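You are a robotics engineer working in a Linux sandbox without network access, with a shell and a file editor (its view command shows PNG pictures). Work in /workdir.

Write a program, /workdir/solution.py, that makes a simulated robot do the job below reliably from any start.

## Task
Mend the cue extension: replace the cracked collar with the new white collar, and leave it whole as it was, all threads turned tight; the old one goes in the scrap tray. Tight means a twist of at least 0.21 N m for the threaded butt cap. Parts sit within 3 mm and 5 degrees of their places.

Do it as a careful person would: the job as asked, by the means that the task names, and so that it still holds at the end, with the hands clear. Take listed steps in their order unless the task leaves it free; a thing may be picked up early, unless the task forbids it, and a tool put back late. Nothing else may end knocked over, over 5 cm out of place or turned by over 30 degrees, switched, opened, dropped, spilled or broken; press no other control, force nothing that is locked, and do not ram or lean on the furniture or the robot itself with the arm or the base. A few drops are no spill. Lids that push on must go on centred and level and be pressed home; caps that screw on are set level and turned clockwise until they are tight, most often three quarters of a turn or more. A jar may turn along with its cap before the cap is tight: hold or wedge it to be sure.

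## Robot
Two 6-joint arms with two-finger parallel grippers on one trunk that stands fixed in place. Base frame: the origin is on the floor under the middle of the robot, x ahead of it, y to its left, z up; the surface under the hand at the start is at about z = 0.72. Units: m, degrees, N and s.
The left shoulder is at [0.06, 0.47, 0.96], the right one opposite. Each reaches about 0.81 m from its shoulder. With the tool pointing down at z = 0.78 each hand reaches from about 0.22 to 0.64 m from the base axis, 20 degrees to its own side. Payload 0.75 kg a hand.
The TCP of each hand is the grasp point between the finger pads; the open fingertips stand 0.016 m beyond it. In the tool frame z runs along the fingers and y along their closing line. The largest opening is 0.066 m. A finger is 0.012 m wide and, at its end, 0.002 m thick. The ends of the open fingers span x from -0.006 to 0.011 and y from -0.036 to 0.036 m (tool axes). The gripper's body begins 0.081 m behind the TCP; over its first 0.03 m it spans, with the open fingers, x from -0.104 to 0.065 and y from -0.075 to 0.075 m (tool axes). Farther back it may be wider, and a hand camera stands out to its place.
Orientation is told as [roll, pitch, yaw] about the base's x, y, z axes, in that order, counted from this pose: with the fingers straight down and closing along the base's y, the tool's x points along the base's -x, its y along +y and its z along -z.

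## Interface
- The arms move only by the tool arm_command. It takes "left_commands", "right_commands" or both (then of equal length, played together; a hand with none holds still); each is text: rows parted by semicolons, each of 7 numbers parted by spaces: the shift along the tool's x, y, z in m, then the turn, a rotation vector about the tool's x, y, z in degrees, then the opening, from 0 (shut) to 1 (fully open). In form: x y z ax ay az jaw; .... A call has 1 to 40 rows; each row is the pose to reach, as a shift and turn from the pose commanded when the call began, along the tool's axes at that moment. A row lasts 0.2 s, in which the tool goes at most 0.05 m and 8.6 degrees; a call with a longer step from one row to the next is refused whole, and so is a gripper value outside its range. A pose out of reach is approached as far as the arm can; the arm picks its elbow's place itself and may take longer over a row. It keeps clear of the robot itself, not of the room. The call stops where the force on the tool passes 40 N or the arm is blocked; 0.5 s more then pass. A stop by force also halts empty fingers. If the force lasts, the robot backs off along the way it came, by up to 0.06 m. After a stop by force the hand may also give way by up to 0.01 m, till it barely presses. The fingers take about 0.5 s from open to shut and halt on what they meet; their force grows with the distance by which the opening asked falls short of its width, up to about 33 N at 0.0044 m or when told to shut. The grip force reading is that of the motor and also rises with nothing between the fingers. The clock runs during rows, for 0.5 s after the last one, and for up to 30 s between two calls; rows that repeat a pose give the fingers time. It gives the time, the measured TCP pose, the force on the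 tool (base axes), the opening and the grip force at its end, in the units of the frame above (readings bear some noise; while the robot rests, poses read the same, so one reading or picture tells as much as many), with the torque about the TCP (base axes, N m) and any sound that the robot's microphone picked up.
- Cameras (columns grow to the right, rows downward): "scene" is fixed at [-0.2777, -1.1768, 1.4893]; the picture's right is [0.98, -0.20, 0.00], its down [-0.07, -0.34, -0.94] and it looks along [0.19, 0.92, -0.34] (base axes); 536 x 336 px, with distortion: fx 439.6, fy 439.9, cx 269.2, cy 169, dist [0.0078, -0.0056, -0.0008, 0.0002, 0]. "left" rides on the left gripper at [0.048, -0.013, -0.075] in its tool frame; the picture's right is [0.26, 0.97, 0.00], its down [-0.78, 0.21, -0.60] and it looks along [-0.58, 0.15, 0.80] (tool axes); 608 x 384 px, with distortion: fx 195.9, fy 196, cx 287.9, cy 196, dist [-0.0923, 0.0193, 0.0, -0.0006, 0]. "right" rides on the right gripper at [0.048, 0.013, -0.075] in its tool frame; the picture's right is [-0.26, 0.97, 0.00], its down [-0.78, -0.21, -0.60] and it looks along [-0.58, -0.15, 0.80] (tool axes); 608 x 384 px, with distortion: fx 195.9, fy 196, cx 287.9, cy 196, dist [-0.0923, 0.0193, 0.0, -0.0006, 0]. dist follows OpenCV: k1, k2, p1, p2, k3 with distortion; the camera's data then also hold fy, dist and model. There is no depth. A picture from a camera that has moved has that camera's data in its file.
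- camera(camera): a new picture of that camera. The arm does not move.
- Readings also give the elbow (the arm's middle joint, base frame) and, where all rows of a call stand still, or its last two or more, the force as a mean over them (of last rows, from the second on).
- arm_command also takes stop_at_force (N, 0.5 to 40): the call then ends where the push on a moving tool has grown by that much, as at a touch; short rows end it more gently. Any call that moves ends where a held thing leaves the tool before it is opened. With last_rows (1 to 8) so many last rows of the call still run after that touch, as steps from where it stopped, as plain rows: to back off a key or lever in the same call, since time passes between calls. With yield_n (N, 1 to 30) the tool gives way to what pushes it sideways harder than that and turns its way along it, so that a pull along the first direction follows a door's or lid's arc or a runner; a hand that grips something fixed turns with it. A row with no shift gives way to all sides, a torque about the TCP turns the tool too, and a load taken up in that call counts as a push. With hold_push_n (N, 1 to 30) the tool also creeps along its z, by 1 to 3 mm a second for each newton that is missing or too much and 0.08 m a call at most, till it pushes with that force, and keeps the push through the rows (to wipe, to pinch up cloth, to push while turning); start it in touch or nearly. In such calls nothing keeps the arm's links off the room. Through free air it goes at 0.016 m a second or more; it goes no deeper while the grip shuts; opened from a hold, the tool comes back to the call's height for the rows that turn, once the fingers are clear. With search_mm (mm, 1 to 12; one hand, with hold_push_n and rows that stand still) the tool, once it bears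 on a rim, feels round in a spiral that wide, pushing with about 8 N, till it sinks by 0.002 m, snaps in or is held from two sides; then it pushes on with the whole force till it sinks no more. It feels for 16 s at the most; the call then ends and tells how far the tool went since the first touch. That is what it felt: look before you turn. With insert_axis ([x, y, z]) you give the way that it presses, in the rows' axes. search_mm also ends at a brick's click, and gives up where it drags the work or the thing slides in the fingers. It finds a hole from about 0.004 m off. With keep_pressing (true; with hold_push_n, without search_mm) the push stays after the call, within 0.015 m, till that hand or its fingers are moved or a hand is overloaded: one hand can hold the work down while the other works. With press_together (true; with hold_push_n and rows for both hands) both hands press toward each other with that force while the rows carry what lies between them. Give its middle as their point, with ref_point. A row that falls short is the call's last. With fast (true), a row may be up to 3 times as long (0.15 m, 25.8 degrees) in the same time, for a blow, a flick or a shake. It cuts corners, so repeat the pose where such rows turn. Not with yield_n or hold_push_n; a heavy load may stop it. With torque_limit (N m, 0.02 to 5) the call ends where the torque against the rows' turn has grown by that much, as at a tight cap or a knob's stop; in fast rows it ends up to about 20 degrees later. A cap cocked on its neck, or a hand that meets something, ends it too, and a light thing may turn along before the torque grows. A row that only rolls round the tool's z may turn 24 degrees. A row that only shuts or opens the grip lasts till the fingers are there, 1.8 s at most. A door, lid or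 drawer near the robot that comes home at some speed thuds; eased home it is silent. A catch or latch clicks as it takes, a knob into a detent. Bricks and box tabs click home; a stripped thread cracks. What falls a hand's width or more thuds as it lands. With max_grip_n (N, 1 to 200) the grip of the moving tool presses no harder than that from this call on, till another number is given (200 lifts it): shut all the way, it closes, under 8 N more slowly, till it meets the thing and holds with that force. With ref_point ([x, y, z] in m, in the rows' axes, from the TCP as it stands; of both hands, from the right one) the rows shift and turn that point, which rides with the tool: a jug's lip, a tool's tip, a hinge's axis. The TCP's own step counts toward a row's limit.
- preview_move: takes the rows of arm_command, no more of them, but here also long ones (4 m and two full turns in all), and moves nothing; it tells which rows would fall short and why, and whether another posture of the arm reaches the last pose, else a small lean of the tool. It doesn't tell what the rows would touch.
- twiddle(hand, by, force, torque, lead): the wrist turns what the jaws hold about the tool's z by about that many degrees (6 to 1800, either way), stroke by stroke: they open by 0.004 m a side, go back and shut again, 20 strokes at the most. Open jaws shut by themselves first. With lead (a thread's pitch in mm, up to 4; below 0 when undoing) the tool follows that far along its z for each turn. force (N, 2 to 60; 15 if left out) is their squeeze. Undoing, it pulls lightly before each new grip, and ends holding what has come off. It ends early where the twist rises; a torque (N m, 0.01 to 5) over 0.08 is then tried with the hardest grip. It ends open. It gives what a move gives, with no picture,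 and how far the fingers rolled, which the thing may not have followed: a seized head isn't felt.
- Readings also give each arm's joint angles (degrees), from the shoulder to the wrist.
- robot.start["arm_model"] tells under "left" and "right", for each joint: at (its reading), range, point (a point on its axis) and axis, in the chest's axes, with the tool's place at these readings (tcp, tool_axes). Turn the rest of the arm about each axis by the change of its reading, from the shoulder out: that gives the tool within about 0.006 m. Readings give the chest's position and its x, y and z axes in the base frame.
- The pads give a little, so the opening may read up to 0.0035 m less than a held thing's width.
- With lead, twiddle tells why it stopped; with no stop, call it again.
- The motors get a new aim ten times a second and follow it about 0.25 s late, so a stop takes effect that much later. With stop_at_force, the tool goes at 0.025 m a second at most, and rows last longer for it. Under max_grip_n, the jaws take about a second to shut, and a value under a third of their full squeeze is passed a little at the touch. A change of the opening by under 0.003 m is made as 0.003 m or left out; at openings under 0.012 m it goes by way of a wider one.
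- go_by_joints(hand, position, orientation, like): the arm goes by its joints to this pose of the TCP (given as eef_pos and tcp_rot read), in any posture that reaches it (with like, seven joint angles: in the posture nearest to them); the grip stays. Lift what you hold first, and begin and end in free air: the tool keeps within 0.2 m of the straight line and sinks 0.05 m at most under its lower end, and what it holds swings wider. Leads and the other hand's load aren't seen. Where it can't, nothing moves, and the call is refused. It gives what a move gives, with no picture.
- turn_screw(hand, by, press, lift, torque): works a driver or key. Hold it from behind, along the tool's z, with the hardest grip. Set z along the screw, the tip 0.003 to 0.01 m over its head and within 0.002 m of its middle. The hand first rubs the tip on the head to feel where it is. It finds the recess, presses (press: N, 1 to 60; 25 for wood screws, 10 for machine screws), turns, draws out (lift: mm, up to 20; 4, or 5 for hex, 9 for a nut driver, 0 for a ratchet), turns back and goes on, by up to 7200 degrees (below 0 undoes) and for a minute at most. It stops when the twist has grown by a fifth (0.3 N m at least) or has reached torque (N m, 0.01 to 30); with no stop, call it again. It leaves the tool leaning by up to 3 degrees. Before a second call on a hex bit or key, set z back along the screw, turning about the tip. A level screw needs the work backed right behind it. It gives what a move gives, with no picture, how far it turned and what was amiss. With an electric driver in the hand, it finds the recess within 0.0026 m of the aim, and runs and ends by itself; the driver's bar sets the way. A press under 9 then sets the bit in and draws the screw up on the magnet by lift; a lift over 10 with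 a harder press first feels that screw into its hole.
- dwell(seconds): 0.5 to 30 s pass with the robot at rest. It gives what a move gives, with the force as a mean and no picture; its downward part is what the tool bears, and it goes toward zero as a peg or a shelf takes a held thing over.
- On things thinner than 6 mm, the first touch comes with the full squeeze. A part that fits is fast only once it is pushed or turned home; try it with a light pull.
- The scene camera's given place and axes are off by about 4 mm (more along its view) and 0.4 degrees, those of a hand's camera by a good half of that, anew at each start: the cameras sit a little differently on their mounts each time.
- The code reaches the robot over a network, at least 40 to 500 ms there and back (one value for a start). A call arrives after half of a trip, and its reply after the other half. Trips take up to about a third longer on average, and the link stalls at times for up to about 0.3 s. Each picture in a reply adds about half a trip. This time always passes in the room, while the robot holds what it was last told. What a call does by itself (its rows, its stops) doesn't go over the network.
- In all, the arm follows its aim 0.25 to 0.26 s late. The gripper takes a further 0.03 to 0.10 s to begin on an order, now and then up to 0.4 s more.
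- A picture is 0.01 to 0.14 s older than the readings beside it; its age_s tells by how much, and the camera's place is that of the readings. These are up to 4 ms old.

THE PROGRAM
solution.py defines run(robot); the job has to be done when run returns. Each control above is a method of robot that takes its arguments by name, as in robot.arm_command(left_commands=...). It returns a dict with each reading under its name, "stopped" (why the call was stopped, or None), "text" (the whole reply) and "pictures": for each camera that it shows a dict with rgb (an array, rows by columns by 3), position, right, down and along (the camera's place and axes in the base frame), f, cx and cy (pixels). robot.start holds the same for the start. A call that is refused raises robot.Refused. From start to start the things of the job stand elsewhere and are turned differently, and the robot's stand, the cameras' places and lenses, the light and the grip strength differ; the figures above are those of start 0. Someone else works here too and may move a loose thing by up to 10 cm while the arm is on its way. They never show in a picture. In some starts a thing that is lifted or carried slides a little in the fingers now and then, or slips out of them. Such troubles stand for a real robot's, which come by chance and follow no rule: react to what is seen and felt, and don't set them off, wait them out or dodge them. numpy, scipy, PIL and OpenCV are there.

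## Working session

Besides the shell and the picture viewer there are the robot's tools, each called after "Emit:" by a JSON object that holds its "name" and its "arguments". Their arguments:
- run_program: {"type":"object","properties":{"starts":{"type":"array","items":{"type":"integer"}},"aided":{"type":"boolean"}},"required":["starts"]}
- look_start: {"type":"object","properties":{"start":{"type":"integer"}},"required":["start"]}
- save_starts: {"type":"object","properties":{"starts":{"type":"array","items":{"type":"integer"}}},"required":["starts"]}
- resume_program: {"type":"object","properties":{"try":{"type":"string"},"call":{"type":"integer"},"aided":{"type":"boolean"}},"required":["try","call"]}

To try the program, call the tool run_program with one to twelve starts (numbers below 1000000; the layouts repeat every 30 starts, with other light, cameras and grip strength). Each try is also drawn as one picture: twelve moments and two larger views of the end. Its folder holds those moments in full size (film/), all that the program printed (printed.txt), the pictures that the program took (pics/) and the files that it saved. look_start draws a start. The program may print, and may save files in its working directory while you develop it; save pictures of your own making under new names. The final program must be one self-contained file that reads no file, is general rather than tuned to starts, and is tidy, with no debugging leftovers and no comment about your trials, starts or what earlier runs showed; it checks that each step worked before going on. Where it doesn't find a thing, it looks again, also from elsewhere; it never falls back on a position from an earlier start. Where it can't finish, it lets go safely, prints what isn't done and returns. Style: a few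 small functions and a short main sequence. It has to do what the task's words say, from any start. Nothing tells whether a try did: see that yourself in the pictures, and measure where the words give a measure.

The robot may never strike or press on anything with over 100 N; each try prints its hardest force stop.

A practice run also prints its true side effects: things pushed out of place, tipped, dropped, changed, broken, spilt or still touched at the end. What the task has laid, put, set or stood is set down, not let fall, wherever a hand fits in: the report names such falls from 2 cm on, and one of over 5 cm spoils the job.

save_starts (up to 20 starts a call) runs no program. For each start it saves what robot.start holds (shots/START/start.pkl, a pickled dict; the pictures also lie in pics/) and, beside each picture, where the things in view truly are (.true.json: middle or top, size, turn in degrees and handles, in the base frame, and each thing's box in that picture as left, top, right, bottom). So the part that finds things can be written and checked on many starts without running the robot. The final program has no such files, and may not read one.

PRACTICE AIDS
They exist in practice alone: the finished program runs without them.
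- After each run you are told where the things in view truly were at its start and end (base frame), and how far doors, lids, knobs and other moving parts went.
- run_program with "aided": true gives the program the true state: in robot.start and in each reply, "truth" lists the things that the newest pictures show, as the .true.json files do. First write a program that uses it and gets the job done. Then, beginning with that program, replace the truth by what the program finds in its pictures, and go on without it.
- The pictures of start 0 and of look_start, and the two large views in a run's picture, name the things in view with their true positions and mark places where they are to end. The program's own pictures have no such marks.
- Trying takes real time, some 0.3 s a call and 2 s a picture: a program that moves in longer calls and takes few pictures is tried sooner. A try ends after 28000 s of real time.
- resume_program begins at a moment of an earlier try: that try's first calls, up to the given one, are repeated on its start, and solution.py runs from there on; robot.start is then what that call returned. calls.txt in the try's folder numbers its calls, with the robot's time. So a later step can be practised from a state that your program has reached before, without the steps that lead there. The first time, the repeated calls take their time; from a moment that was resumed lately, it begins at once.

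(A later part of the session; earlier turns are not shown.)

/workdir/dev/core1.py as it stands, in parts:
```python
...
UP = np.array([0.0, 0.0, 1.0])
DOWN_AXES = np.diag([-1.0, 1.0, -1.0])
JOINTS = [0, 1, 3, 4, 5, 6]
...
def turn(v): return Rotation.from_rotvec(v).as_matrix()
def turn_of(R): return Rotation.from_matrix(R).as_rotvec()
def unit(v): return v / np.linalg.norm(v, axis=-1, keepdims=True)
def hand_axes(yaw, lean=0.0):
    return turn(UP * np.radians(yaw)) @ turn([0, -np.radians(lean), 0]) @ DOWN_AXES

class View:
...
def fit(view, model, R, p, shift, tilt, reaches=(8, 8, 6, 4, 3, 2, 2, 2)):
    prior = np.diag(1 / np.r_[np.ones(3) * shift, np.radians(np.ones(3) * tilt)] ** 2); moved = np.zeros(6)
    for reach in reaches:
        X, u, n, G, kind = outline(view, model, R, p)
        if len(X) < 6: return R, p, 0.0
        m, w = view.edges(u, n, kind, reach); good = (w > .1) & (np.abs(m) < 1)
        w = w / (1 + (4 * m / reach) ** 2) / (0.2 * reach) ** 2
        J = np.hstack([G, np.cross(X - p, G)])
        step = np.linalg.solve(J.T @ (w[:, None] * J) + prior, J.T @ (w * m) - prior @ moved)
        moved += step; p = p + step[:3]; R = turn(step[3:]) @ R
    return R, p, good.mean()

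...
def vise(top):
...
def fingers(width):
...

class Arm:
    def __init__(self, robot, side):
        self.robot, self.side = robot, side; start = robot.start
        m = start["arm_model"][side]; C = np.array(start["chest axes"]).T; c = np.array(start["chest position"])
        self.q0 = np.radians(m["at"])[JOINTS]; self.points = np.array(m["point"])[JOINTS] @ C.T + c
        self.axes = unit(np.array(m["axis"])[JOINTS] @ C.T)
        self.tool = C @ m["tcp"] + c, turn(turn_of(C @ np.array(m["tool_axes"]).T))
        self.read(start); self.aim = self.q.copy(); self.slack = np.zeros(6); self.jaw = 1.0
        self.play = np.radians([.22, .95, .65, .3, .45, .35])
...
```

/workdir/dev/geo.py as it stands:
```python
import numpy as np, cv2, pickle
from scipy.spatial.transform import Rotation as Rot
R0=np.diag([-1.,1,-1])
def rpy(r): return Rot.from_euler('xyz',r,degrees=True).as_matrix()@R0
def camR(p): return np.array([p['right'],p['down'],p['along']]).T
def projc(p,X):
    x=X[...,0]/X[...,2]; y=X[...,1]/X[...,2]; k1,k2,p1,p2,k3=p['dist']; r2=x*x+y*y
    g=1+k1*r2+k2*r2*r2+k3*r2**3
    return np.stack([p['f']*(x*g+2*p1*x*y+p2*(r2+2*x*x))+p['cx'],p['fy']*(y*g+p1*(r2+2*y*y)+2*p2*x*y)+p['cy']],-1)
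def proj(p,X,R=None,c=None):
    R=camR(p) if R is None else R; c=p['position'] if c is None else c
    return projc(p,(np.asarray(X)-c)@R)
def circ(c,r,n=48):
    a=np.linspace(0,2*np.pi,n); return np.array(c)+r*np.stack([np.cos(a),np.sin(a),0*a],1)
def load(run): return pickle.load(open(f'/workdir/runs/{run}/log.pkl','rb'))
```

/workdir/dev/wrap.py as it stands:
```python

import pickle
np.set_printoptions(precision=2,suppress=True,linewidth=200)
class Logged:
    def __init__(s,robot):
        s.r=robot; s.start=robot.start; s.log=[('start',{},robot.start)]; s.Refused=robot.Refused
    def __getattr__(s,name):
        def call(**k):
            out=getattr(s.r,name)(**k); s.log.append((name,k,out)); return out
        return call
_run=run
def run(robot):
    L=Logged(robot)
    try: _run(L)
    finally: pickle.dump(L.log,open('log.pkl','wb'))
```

View /tmp/m.png

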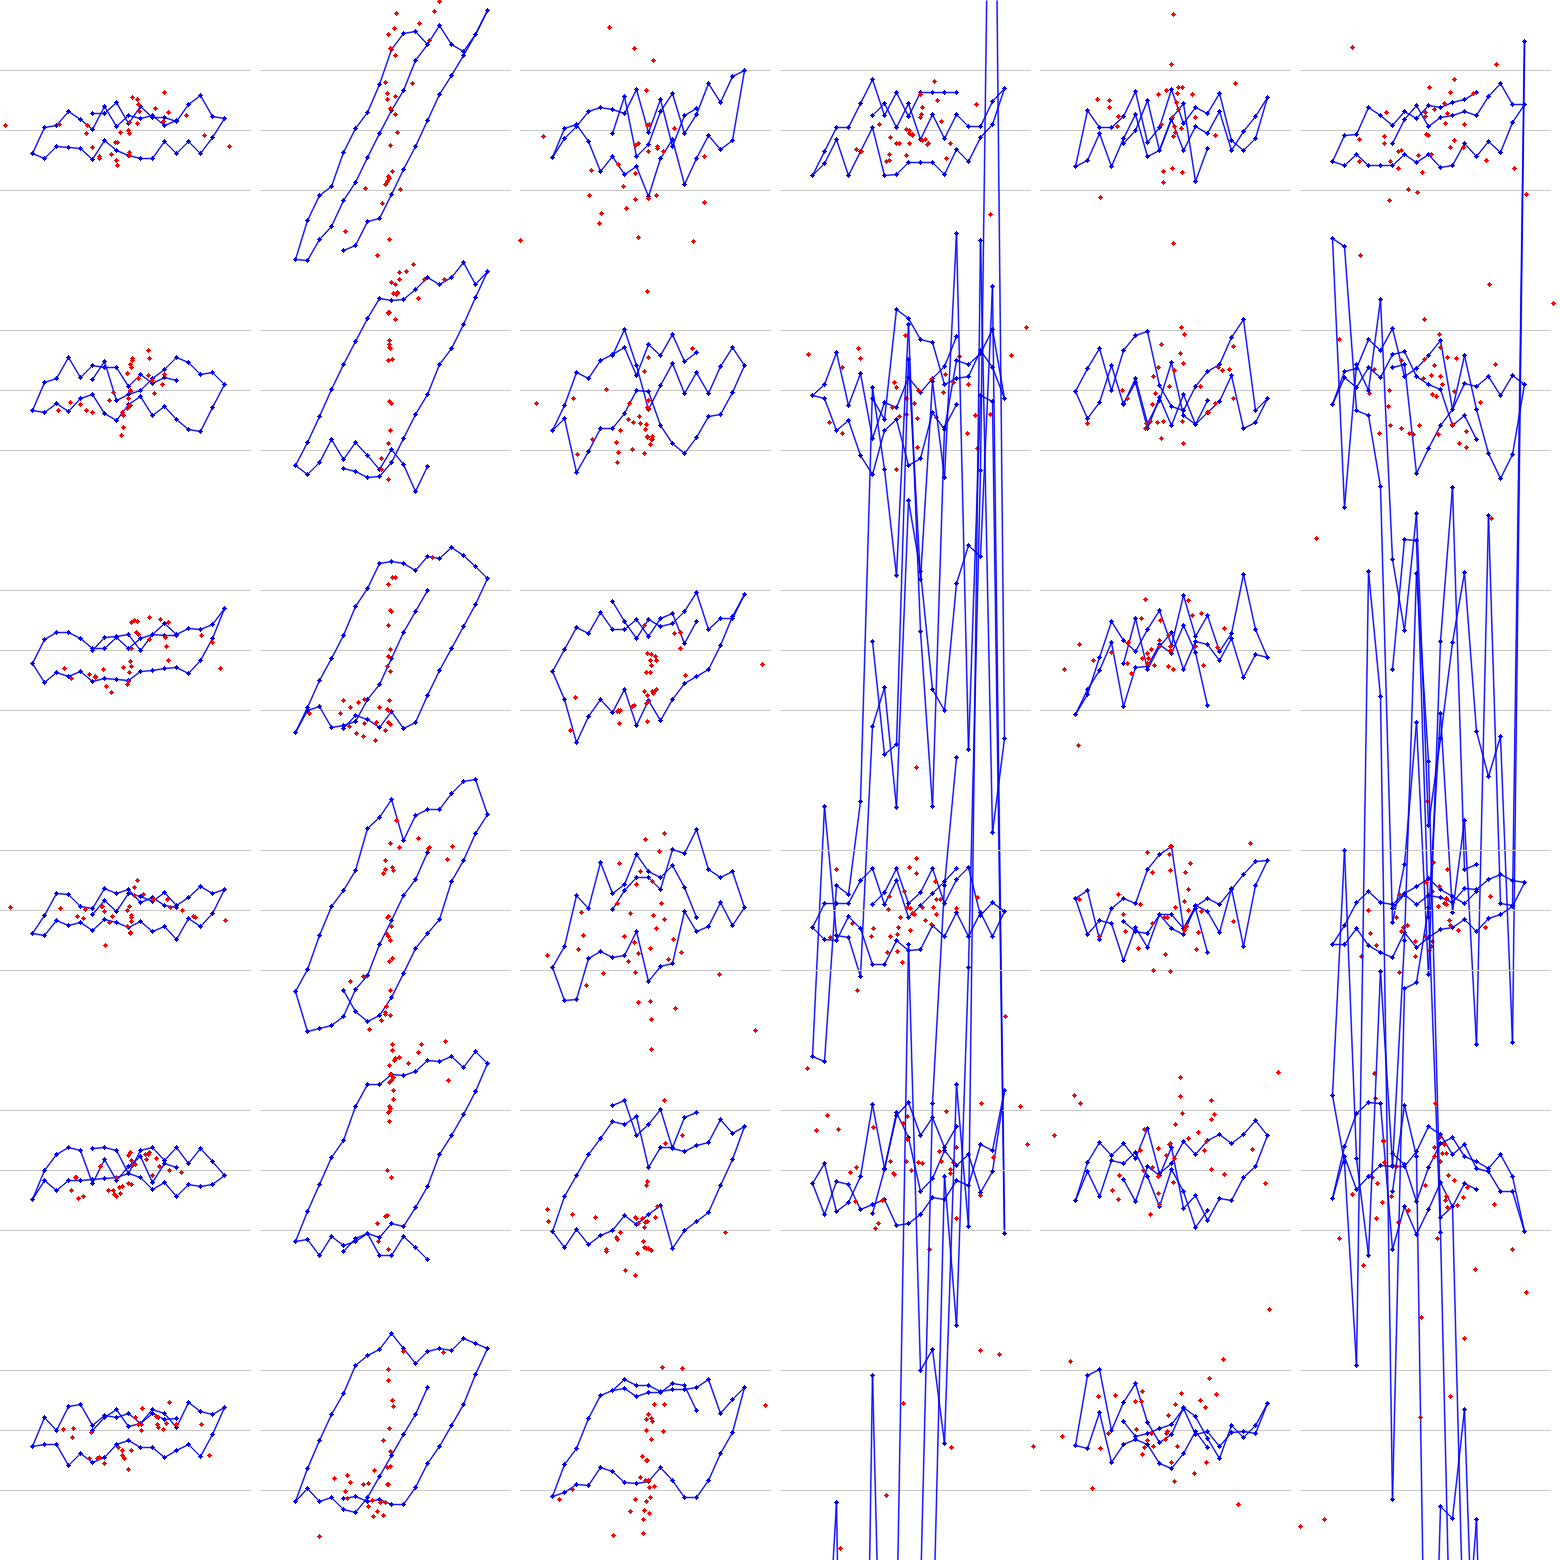

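```bash
cd /workdir; cat > /tmp/a.py <<'E'
import sys; sys.path.insert(0,'dev')
from geo import *; from kin import *
np.set_printoptions(precision=2,suppress=True,linewidth=200)
log=load('006_start26'); rec=pickle.load(open('runs/006_start26/rec.pkl','rb')); K=Kin(log[0][2],'left')
r=rec[1]; L=log[3+71:3+71+70]
for k in range(6,24):
    o=L[k][2]; q=np.array(o['left_joint angles'])[J]; print(r[k,0]-r[0,0],r[k,0]-q,q-r[k,1],r[k,2])
for run in ('006_start26','006_start5'):
  log=load(run); rec=pickle.load(open(f'runs/{run}/rec.pkl','rb')); K=Kin(log[0][2],'left')
  for i in range(3):
    r=rec[i]; L=log[3+71*i:3+71*i+70]; q=np.array([np.array(o['left_joint angles'])[J] for _,_,o in L]); e=r[:,0]-q
    A=np.c_[r[:,2],np.ones(70),q[:,1:3]]; x=np.linalg.lstsq(A,e,rcond=None)[0]; print(e.std(0),(A@x-e).std(0),'F std',r[:,2].std(0), 'play',(np.median(e[[*range(8,12),*range(36,40)]],0)-np.median(e[22:28],0))/2)
E
python3 /tmp/a.py
```

```text
[ 1.2 -1.2  1.2  1.2 -1.2  1.2] [ 0.17 -1.13  0.2   0.29 -0.16 -0.06] [ 0.03  0.04 -0.04 -0.1   0.04  0.12] [ 4.2  -5.3  -3.   -0.08 -0.15 -0.01]
[ 1.4 -1.4  1.4  1.4 -1.4  1.4] [ 0.27 -1.33  0.4   0.09 -0.36  0.14] [ 0.02  0.1  -0.07  0.15  0.02 -0.1 ] [ 4.9  -7.3  -3.3  -0.09 -0.2  -0.04]
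[ 1.6 -1.6  1.6  1.6 -1.6  1.6] [ 0.17 -1.13  0.3   0.29 -0.16  0.14] [ 0.08  0.07 -0.14 -0.03  0.14 -0.02] [ 7.5  -9.   -1.2   0.22  0.09 -0.04]
[ 1.8 -1.8  1.8  1.8 -1.8  1.8] [ 0.17 -1.33  0.4   0.29 -0.36  0.14] [-0.02  0.07 -0.02  0.19  0.03 -0.18] [ 7.6  -8.5  -1.7   0.17  0.04 -0.04]
[ 2. -2.  2.  2. -2.  2.] [ 0.17 -1.43  0.6   0.39 -0.56  0.14] [ 0.    0.07 -0.06 -0.06  0.1  -0.01] [ 6.2  -7.   -3.3   0.   -0.13 -0.05]
[ 2.2 -2.2  2.2  2.2 -2.2  2.2] [ 0.07 -1.33  0.4   0.19 -0.26 -0.06] [ 0.    0.04 -0.   -0.12  0.03  0.11] [ 5.4  -6.9  -3.6  -0.06 -0.14 -0.01]
[ 2. -2.  2.  2. -2.  2.] [-0.13 -1.13  0.2   0.69 -0.06 -0.66] [ 0.01  0.04 -0.03 -0.04  0.02  0.13] [ 4.2  -3.6  -3.1  -0.27 -0.11 -0.01]
[ 1.8 -1.8  1.8  1.8 -1.8  1.8] [-0.33 -0.93 -0.    0.49  0.14 -0.86] [ 0.01  0.05 -0.01 -0.04 -0.01  0.12] [ 3.7  -5.3  -1.9   0.   -0.06 -0.03]
[ 1.6 -1.6  1.6  1.6 -1.6  1.6] [-0.33 -0.73  0.1   0.39 -0.26 -0.56] [ 0.02  0.08 -0.13 -0.03  0.04  0.04] [-1.8  0.7 -2.2  0.   0.   0. ]
[ 1.4 -1.4  1.4  1.4 -1.4  1.4] [-0.23 -0.53 -0.1   0.49  0.04 -0.26] [ 0.01  0.09 -0.1  -0.1   0.07  0.11] [-2.6   2.7  -1.8  -0.1   0.02  0.02]
[ 1.2 -1.2  1.2  1.2 -1.2  1.2] [-0.13 -0.33 -0.3  -0.11  0.24  0.24] [ 0.02  0.08 -0.04 -0.07 -0.    0.05] [-3.6   2.7  -1.3  -0.09 -0.16 -0.04]
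[ 1. -1.  1.  1. -1.  1.] [-0.13 -0.13 -0.2  -0.21  0.14  0.04] [-0.06  0.07 -0.06  0.17  0.13 -0.2 ] [-5.3   6.2  -1.8  -0.29 -0.11  0.07]
[ 0.8 -0.8  0.8  0.8 -0.8  0.8] [-0.03  0.07 -0.1  -0.41 -0.26  0.34] [ 0.01  0.04 -0.   -0.02  0.08  0.08] [-4.8   4.9  -1.2  -0.14 -0.21 -0.02]
[ 0.6 -0.6  0.6  0.6 -0.6  0.6] [-0.13  0.07  0.2  -0.61 -0.36  0.34] [ 0.03  0.02 -0.02  0.12  0.   -0.05] [-6.    7.3  -0.2  -0.23 -0.14  0.03]
[ 0.4 -0.4  0.4  0.4 -0.4  0.4] [-0.23  0.17  0.2  -0.11 -0.46  0.14] [ 0.01 -0.07 -0.01  0.01  0.07  0.05] [-6.1   7.2  -0.4  -0.22 -0.08  0.05]
[ 0.2 -0.2  0.2  0.2 -0.2  0.2] [-0.13  0.17  0.1  -0.31 -0.26  0.14] [-0.04  0.02 -0.11  0.11  0.07 -0.03] [-5.8   7.4  -0.6  -0.09 -0.03  0.04]
[0. 0. 0. 0. 0. 0.] [-0.03  0.27 -0.1  -0.41 -0.06  0.34] [ 0.02  0.01 -0.03 -0.15 -0.01  0.18] [-5.    5.6  -0.1  -0.11 -0.07  0.01]
[-0.2  0.2 -0.2 -0.2  0.2 -0.2] [-0.03  0.27 -0.1  -0.51  0.04  0.44] [-0.02 -0.05 -0.03  0.11 -0.05 -0.11] [-6.6   6.7  -1.3  -0.28 -0.12  0.04]
[0.16 0.66 0.38 0.21 0.27 0.22] [0.12 0.19 0.3  0.15 0.21 0.15] F std [7.11 8.4  2.08 0.17 0.13 0.03] play [ 0.15 -0.85  0.18  0.25 -0.1   0.28]
[0.17 0.64 0.3  0.29 0.24 0.29] [0.13 0.12 0.18 0.23 0.2  0.26] F std [5.14 5.88 1.77 0.16 0.15 0.03] play [ 0.13 -0.8   0.32  0.2  -0.17 -0.13]
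[0.18 0.52 0.33 2.06 0.2  2.04] [0.15 0.1  0.15 1.15 0.17 1.12] F std [2.81 4.21 3.82 0.16 0.12 0.06] play [ 0.2  -0.67  0.35  1.3  -0.15 -1.25]
[0.12 0.63 0.39 0.22 0.25 0.2 ] [0.1  0.18 0.27 0.14 0.2  0.14] F std [ 8.67 10.25  2.35  0.19  0.14  0.03] play [ 0.12 -0.93  0.35  0.17 -0.15  0.22]
[0.12 0.65 0.42 0.29 0.25 0.26] [0.1  0.11 0.16 0.23 0.18 0.24] F std [6.26 7.22 1.52 0.19 0.15 0.04] play [ 0.05 -0.78  0.48  0.2  -0.18 -0.05]
[0.16 0.5  0.39 2.68 0.21 2.66] [0.12 0.12 0.11 1.98 0.16 1.98] F std [3.56 4.76 3.44 0.17 0.13 0.07] play [ 0.18 -0.63  0.35  3.33 -0.02 -3.2 ]
```

```bash
cd /workdir; python3 - <<'E'
s=open('dev/core1.py').read()
s=s[:s.index('class Arm:')]
s=s.replace("return R, p, good.mean()","return R, p, good.mean(), J.T @ (w[:, None] * J)").replace("return R, p, 0.0","return R, p, 0.0, None")
s+='''
PLAY = np.radians([0.10, 0.75, 0.28, 0.12, 0.08, 0.12])
SAG = np.radians([0, -1.1, -0.45, 0, 0, 0])
def skew(v): return np.cross(np.eye(3), v)
class Arm:
    def __init__(self, robot, side):
        self.robot, self.side = robot, side; start = robot.start
        m = start["arm_model"][side]; C = np.array(start["chest axes"]).T; c = np.array(start["chest position"])
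        self.q0 = np.radians(m["at"])[JOINTS]; self.points = np.array(m["point"])[JOINTS] @ C.T + c
        self.axes = unit(np.array(m["axis"])[JOINTS] @ C.T)
        self.low, self.high = (np.radians(m["range"])[JOINTS] + np.radians([4, -4])).T; self.low[2] = np.radians(27)
        self.tool = C @ m["tcp"] + c, turn(turn_of(C @ np.array(m["tool_axes"]).T))
        self.read(start); self.slack = np.zeros(6); self.jaw = 1.0
        s = 1 if side == "left" else -1
        self.lens_R = turn(turn_of(np.array([[.256*s,.9667,0],[-.7757,.2054*s,-.5967],[-.5768,.1527*s,.8024]]).T))
        self.lens = np.array([.048, -.0127 * s, -.0752])
        self.error = np.zeros(12); self.doubt = np.diag(np.r_[np.radians([.5, .5, .5, 2, 3, 2]), [.006] * 3, np.radians([.3] * 3)] ** 2)
    def fk(self, q):
        R, t, A, P = np.eye(3), np.zeros(3), [], []
        for a, p, r in zip(self.axes, self.points, turn(self.axes * (q - self.q0)[:, None])):
            A.append(R @ a); P.append(R @ p + t); t = t + R @ (p - r @ p); R = R @ r
        p = R @ self.tool[0] + t
        return p, R @ self.tool[1], np.vstack([np.cross(A, p - np.array(P)).T, np.transpose(A)])
    def true(self, q):
        p, R, J = self.fk(q + self.error[:6])
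        return p + self.error[6:9], turn(self.error[9:]) @ R, J
    def pose(self): return self.true(self.q)[:2]
    def ik(self, p, R, q, slop=(.1, .1, .1, .1, .1, .5), stiff=1e3, fk=None):
        W = 1 / np.r_[np.array(slop[:3]) / 1e3, np.radians(slop[3:])]; D = np.ones(6) / np.radians(stiff); seed = q
        for _ in range(25):
            p0, R0, J = (fk or self.true)(q); e = W * np.r_[p - p0, turn_of(R @ R0.T)]; J = W[:, None] * J
            free = np.ones(6, bool)
            for _ in range(2):
                step = np.linalg.solve((J * free).T @ (J * free) + np.diag(D ** 2 + 100), free * (J.T @ e + D ** 2 * (seed - q)))
                held = (q <= self.low) & (step < 0) | (q >= self.high) & (step > 0)
                if not held.any(): break
                free &= ~held
            q = np.clip(q + step / max(1, np.abs(step).max() / .3), np.minimum(self.low, q), np.maximum(self.high, q))
            if np.abs(step).max() < 1e-4: break
        return q
    def read(self, reply):
        s = self.side; self.reply = reply
        R = Rotation.from_euler("xyz", reply[s + "_tcp_rot"], degrees=True).as_matrix() @ DOWN_AXES
        self.q = self.ik(np.array(reply[s + "_eef_pos"]), R, np.radians(reply[s + "_joint angles"])[JOINTS], (.15, .15, .15, .06, .06, .06), .1, self.fk)
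        self.width = reply[s + "_gripper_width"]; self.force = np.array(reply[s + "_ft_force"]); self.torque = reply[s + "_wrist_torque"][2]
    def look(self):
        out = self.robot.camera(camera=self.side); p, R = self.pose()
        out['est'] = dict(p=p, R=R, lens=self.lens, lens_R=self.lens_R, width=self.width)
        return View(out["pictures"][self.side], R @ self.lens_R, p + R @ self.lens)
    def find_lens(self):
        view = self.look(); p, R = self.pose()
        _, p1, share, _ = fit(view, fingers(self.width), R, p, .004, .001, (12, 12, 8, 6, 4, 3, 2, 2))
        self.lens = self.lens - R.T @ (p1 - p); print('lens', self.lens * 1e3, share)
    def sight(self, Rv, pv, top):
        view = self.look(); R1, p1, share, info = fit(view, vise(top), Rv, pv, .01, 3)
        p, R, J = self.true(self.q)
        H = np.block([[np.eye(3), skew(p - p1)], [np.zeros((3, 3)), np.eye(3)]]) @ np.hstack([J, np.eye(6)])
        self.doubt += np.diag(np.r_[np.radians([.02, .05, .05, .2, .2, .2]), [.0005] * 3, np.radians([.05] * 3)] ** 2)
        K = self.doubt @ H.T @ np.linalg.inv(H @ self.doubt @ H.T + np.linalg.inv(info + np.eye(6)))
        self.error = self.error + K @ np.r_[pv - p1, turn_of(Rv @ R1.T)]; self.doubt -= K @ H @ self.doubt
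        p2, R2 = self.pose(); view.R, view.eye = R2 @ self.lens_R, p2 + R2 @ self.lens
        self.robot.log[-1][2]['est'].update(p=p2, R=R2)
        print('  sight#%d %.2f' % (len(self.robot.log) - 1, share), 'jump', (p2 - p) * 1e3, np.degrees(turn_of(R2 @ R.T)), 'at', (p2 - pv) * 1e3, 'axis', np.degrees(R2[:2, 2]))
        return view
    def send(self, rows, **options):
        text = ";".join(" ".join("%.6f" % v for v in row) for row in rows)
        self.read(self.robot.arm_command(**{self.side + "_commands": text}, **options))
    def follow(self, path, hold=1, **options):
        before, slack, rows = self.q, self.slack, []
        p0, R0, _ = self.fk(before + SAG + slack); last = before
        for q in path:
            turned = np.abs(q - last) > np.radians(.05)
            slack = np.where(turned, np.sign(q - last) * PLAY, slack); last = np.where(turned, q, last)
            p, R, _ = self.fk(q + SAG + slack); rows.append([*(R0.T @ (p - p0)), *np.degrees(turn_of(R0.T @ R)), self.jaw])
        self.send(rows + rows[-1:] * hold, **options)
        moved = np.abs(self.q - before) > np.radians(.3)
        self.slack = np.where(moved, slack, np.clip(slack + path[-1] - self.q, -PLAY, PLAY))
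    def move(self, p, R, jaw=None, step=.03, **options):
        self.jaw = self.jaw if jaw is None else jaw
        p0, R0 = self.pose(); w = turn_of(R @ R0.T); path = [self.q]
        n = int(np.ceil(max(np.linalg.norm(p - p0) / step, np.linalg.norm(w) / np.radians(5.5), 1)))
        for f in np.arange(1, n + 1) / n: path.append(self.ik(p0 + f * (p - p0), turn(f * w) @ R0, path[-1]))
        self.follow(path[1:], **options); self.report('move', p, R)
    def report(self, what, p, R):
        p1, R1 = self.pose(); print('  %s' % what, (p1 - p) * 1e3, np.degrees(turn_of(R1 @ R.T)), 'F', self.force, (self.reply['stopped'] or '')[:60])
    def settle(self, p, R, tol=.0007, ztol=.0015, **options):
        for i in range(8):
            p1, R1 = self.pose(); e = p1 - p
            if np.hypot(*e[:2]) < tol and abs(e[2]) < ztol and np.linalg.norm(turn_of(R1 @ R.T)[:2]) < np.radians(.8): return
            if np.linalg.norm(e) > .012: self.move(p, R, **options); continue
            q = self.ik(p, R, self.q, (.2, .2, ztol * 300, .4, .4, 2), [2, .25, 2, 2, 2, 2])
            self.follow([q]); self.report('trim', p, R)
    def grip(self, jaw, **options):
        self.jaw = jaw; self.send([[0] * 6 + [jaw]] * 2, **options); print('  grip', self.width, self.reply[self.side + '_gripper_force'], self.force)
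    def roll(self, angle, speed=20, **options):
        n = int(np.ceil(abs(angle) / speed)); q = self.q
        self.send([[0, 0, 0, 0, 0, angle * i / n, self.jaw] for i in range(1, n + 1)], **options)
        print('  roll', angle, np.degrees(self.q - q)[5], 'q6', np.degrees(self.q[5]).round(), 'T', self.torque, 'F', self.force, 'w', self.width, (self.reply['stopped'] or '')[:60])
'''
s=s.replace("D = np.ones(6) / np.radians(stiff)","D = np.ones(6) / np.radians(stiff)")
open('dev/core2.py','w').write(s)
E
cat > dev/exp3.py <<'E'

def truth(robot,names):
    for n,k,o in robot.log[::-1]:
        if o.get('truth'):
            r=[t for t in o['truth'] if any(w in t['name'] for w in names)]
            print('   #%d'%(len(robot.log)-1),[(t['name'],t['centre'],t['tilt'],t['yaw']) for t in r]); return r
def run(robot):
    a=Arm(robot,'left'); b=Arm(robot,'right'); pv=np.array([.415,.06,.72]); Rv=np.eye(3)
    b.move(np.array([.28,-.3,1.05]),hand_axes(0))
    yaw=-49; V=hand_axes(yaw); Ln=hand_axes(yaw,10)
    a.move(pv+[-.03,.04,.25],V); a.find_lens(); a.sight(Rv,pv,.165)
    a.move(pv+UP*.2,Ln); a.sight(Rv,pv,.165)
    a.settle(pv+UP*.166,Ln); a.sight(Rv,pv,.165); a.settle(pv+UP*.166,Ln)
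    a.grip(0); a.move(pv+UP*.195,Ln,step=.005); a.sight(Rv,pv,.145); truth(robot,['bump'])
    def park(spot,z,lean,name):
        spot=np.array([*spot,.72]); R=hand_axes(np.degrees(np.arctan2(spot[1]-.47,spot[0]-.06)),lean)
        a.move(spot+UP*.17,R); a.move(spot+UP*(z+.015),R); a.look(); truth(robot,[name])
        a.move(spot+UP*(z-.004),R,step=.005); a.look(); truth(robot,[name])
        a.grip(.8); a.move(spot+UP*(z+.04),R); a.look(); truth(robot,[name]); a.move(spot+UP*.19,R)
    park([.27,.08],.019,10,'bump')
    a.move(pv+UP*.19,V); a.sight(Rv,pv,.145)
    a.settle(pv+UP*.144,V); a.sight(Rv,pv,.145); a.settle(pv+UP*.144,V)
    for k in range(6):
        a.roll(150 if k==0 else 300); a.sight(Rv,pv,.125); R=hand_axes(np.degrees(np.arctan2(*-a.pose()[1][1::-1,0])))
        a.settle(pv+UP*(.144+.001*k),R); a.grip(0)
        for j in range(3):
            a.roll(-100); a.sight(Rv,pv,.125); truth(robot,['cap'])
        p,R=a.pose(); R=hand_axes(np.degrees(np.arctan2(*-R[1::-1,0])))
        a.move(pv+UP*(p[2]-.72+.008),R,step=.004); a.sight(Rv,pv,.125); truth(robot,['cap'])
        if a.pose()[0][2]-p[2]>.005: break
        a.move(p,R); a.grip(.8)
    a.roll(150); a.move(pv+UP*.19,V,step=.005); a.sight(Rv,pv,.125); truth(robot,['cap'])
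    park([.27,.15],.019,0,'cap')
    for (name,z0,z1,lean),spot in zip([('blue',.115,.125,10),('brass',.101,.115,10),('sleeve',.073,.101,10),('silver',.063,.073,10),('cracked',.045,.063,25)],[(.27,.22),(.34,.21),(.34,.02),(.41,.22),(.47,.17)]):
        print(name); R=hand_axes(yaw,lean); g=z0+(.0025 if z1-z0<.015 else .007)+.016*np.cos(np.radians(lean))
        off=-R[:,2]*.016; tip=pv+UP*(z0+(.003 if z1-z0<.015 else .008)); t=tip+off-R[:,0]*.003
        a.move(t*[1,1,0]+UP*.91,R); a.sight(Rv,pv,z1)
        a.move(t+UP*.015,R); a.sight(Rv,pv,z1); a.settle(t,R,ztol=.001); a.sight(Rv,pv,z1); a.settle(t,R,ztol=.001)
        a.grip(0); a.sight(Rv,pv,z0); truth(robot,[name])
        a.move(t+UP*(.168-z0),R,step=.008); a.sight(Rv,pv,z0); truth(robot,[name])
        park(spot,t[2]-.72-z0,lean,name)
    a.move(pv+[-.1,.08,.25],V); a.look()
E
cat dev/core2.py dev/exp3.py dev/wrap.py > solution.py
```

```text
(no output)
```

Emit:
{"name": "run_program", "arguments": {"starts": [26], "aided": true}}

```text
start 26: the program crashed; ended at 176 s after 166 calls; force stops 3, the hardest at 60 N; side effects: ce cap is still touched; picture: runs/007_start26/film.png
truly, at the start (base frame, m): white collar middle [0.372, 0.143, 0.729], turned 125.0 degrees; silver trim ring middle [0.415, 0.06, 0.788], turned -90.0 degrees; red wooden sleeve middle [0.415, 0.06, 0.807], turned -90.0 degrees; brass balance weight middle [0.415, 0.06, 0.828], turned -90.0 degrees; blue inlay ring middle [0.415, 0.06, 0.84], turned -90.0 degrees; threaded butt cap middle [0.415, 0.06, 0.855], turned -90.0 degrees; push-on bumper middle [0.415, 0.06, 0.876], turned -90.0 degrees; cracked collar middle [0.415, 0.06, 0.774], turned -90.0 degrees; scrap tray top [0.455, -0.1, 0.724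], turned -90.0 degrees; orange scrap tray middle [0.455, -0.1, 0.732], turned -90.0 degrees; red tape gun middle [0.364, 0.465, 0.749], turned 0.0 degrees; cue extension leaflet middle [0.645, 0.052, 0.853], turned -90.0 degrees
truly, at the end (base frame, m): white collar middle [0.372, 0.143, 0.729], turned 125.0 degrees; silver trim ring middle [0.415, 0.06, 0.788], turned -90.0 degrees; red wooden sleeve middle [0.415, 0.06, 0.807], turned -90.0 degrees; brass balance weight middle [0.415, 0.06, 0.828], turned -90.0 degrees; blue inlay ring middle [0.415, 0.06, 0.84], turned -98.0 degrees; threaded butt cap middle [0.415, 0.06, 0.86], turned -68.0 degrees; push-on bumper middle [0.269, 0.079, 0.729], turned -103.0 degrees; cracked collar middle [0.415, 0.06, 0.774], turned -90.0 degrees; scrap tray top [0.455, -0.1, 0.724], turned -90.0 degrees; orange scrap tray middle [0.455, -0.1, 0.732], turned -90.0 degrees; cue extension leaflet middle [0.645, 0.052, 0.853], turned -90.0 degrees; red tape gun middle [0.364, 0.465, 0.749], turned 0.0 degrees
 
  trim [ 1.27 -0.35 -0.16] [ 0.11 -0.4  -0.03] F [ 1.6 -3.  -3.3] 
  trim [-0.15 -0.47  0.23] [-0.03 -0.    0.12] F [ 5.7 -6.9 -3.9] 
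  sight#158 0.80 jump [ 0.14 -0.05  0.14] [0.1  0.02 0.02] at [  0.11  -0.66 134.65] axis [ 6.52 -7.43]
  grip 0.0299 33.1 [ 3.3 -4.3 -0.5]
  sight#160 0.79 jump [ 0.3  -0.06 -0.09] [0.04 0.07 0.01] at [  0.33  -0.21 134.85] axis [ 6.18 -7.48]
   #160 [('blue inlay ring', [0.415, 0.06, 0.84], 0, -89.0)]
  move [  0.09   0.31 -52.1 ] [0.63 0.54 0.17] F [ 6.4 -8.1  4.5] stopped in row 5 (left hand): the force on the tool passed i
  sight#162 0.81 jump [-0.14  0.19  0.  ] [ 0.02  0.07 -0.01] at [  0.06   0.36 135.18] axis [ 5.94 -6.85]
   #162 [('blue inlay ring', [0.415, 0.06, 0.84], 1, -87.0)]
  move [ 144.1  -158.61  -35.04] [-1.54 -1.28  1.19] F [-3.4  4.  -0.8] stopped in row 3 (left hand): the force on the tool passed i
  move [ 128.59 -141.93   92.15] [-0.81 -0.82  1.13] F [-3.2  2.4  6.4] stopped in row 3 (left hand): the force on the tool passed i
   #165 [('blue inlay ring', [0.415, 0.06, 0.84], 0, -98.0)]
Traceback (most recent call last):
  File "solution.py", line 266, in run
    try: _run(L)
         ~~~~^^^
  File "solution.py", line 251, in run
    park(spot,t[2]-.72-z0,lean,name)
    ~~~~^^^^^^^^^^^^^^^^^^^^^^^^^^^^
  File "solution.py", line 228, in park
    a.move(spot+UP*(z-.004),R,step=.005); a.look(); truth(robot,[name])
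    ~~~~~~^^^^^^^^^^^^^^^^^^^^^^^^^^^^^^
  File "solution.py", line 195, in move
    self.follow(path[1:], **options); self.report('move', p, R)
    ~~~~~~~~~~~^^^^^^^^^^^^^^^^^^^^^
  File "solution.py", line 187, in follow
    self.send(rows + rows[-1:] * hold, **options)
    ~~~~~~~~~^^^^^^^^^^^^^^^^^^^^^^^^^^^^^^^^^^^^
  File "solution.py", line 179, in send
    self.read(self.robot.arm_command(**{self.side + "_commands": text}, **options))
              ~~~~~~~~~~~~~~~~~~~~~~^^^^^^^^^^^^^^^^^^^^^^^^^^^^^^^^^^^^^^^^^^^^^^
  File "solution.py", line 261, in call
    out=getattr(s.r,name)(**k); s.log.append((name,k,out)); return out
Refused: the rows must be a list of 1 to 40 entries
```

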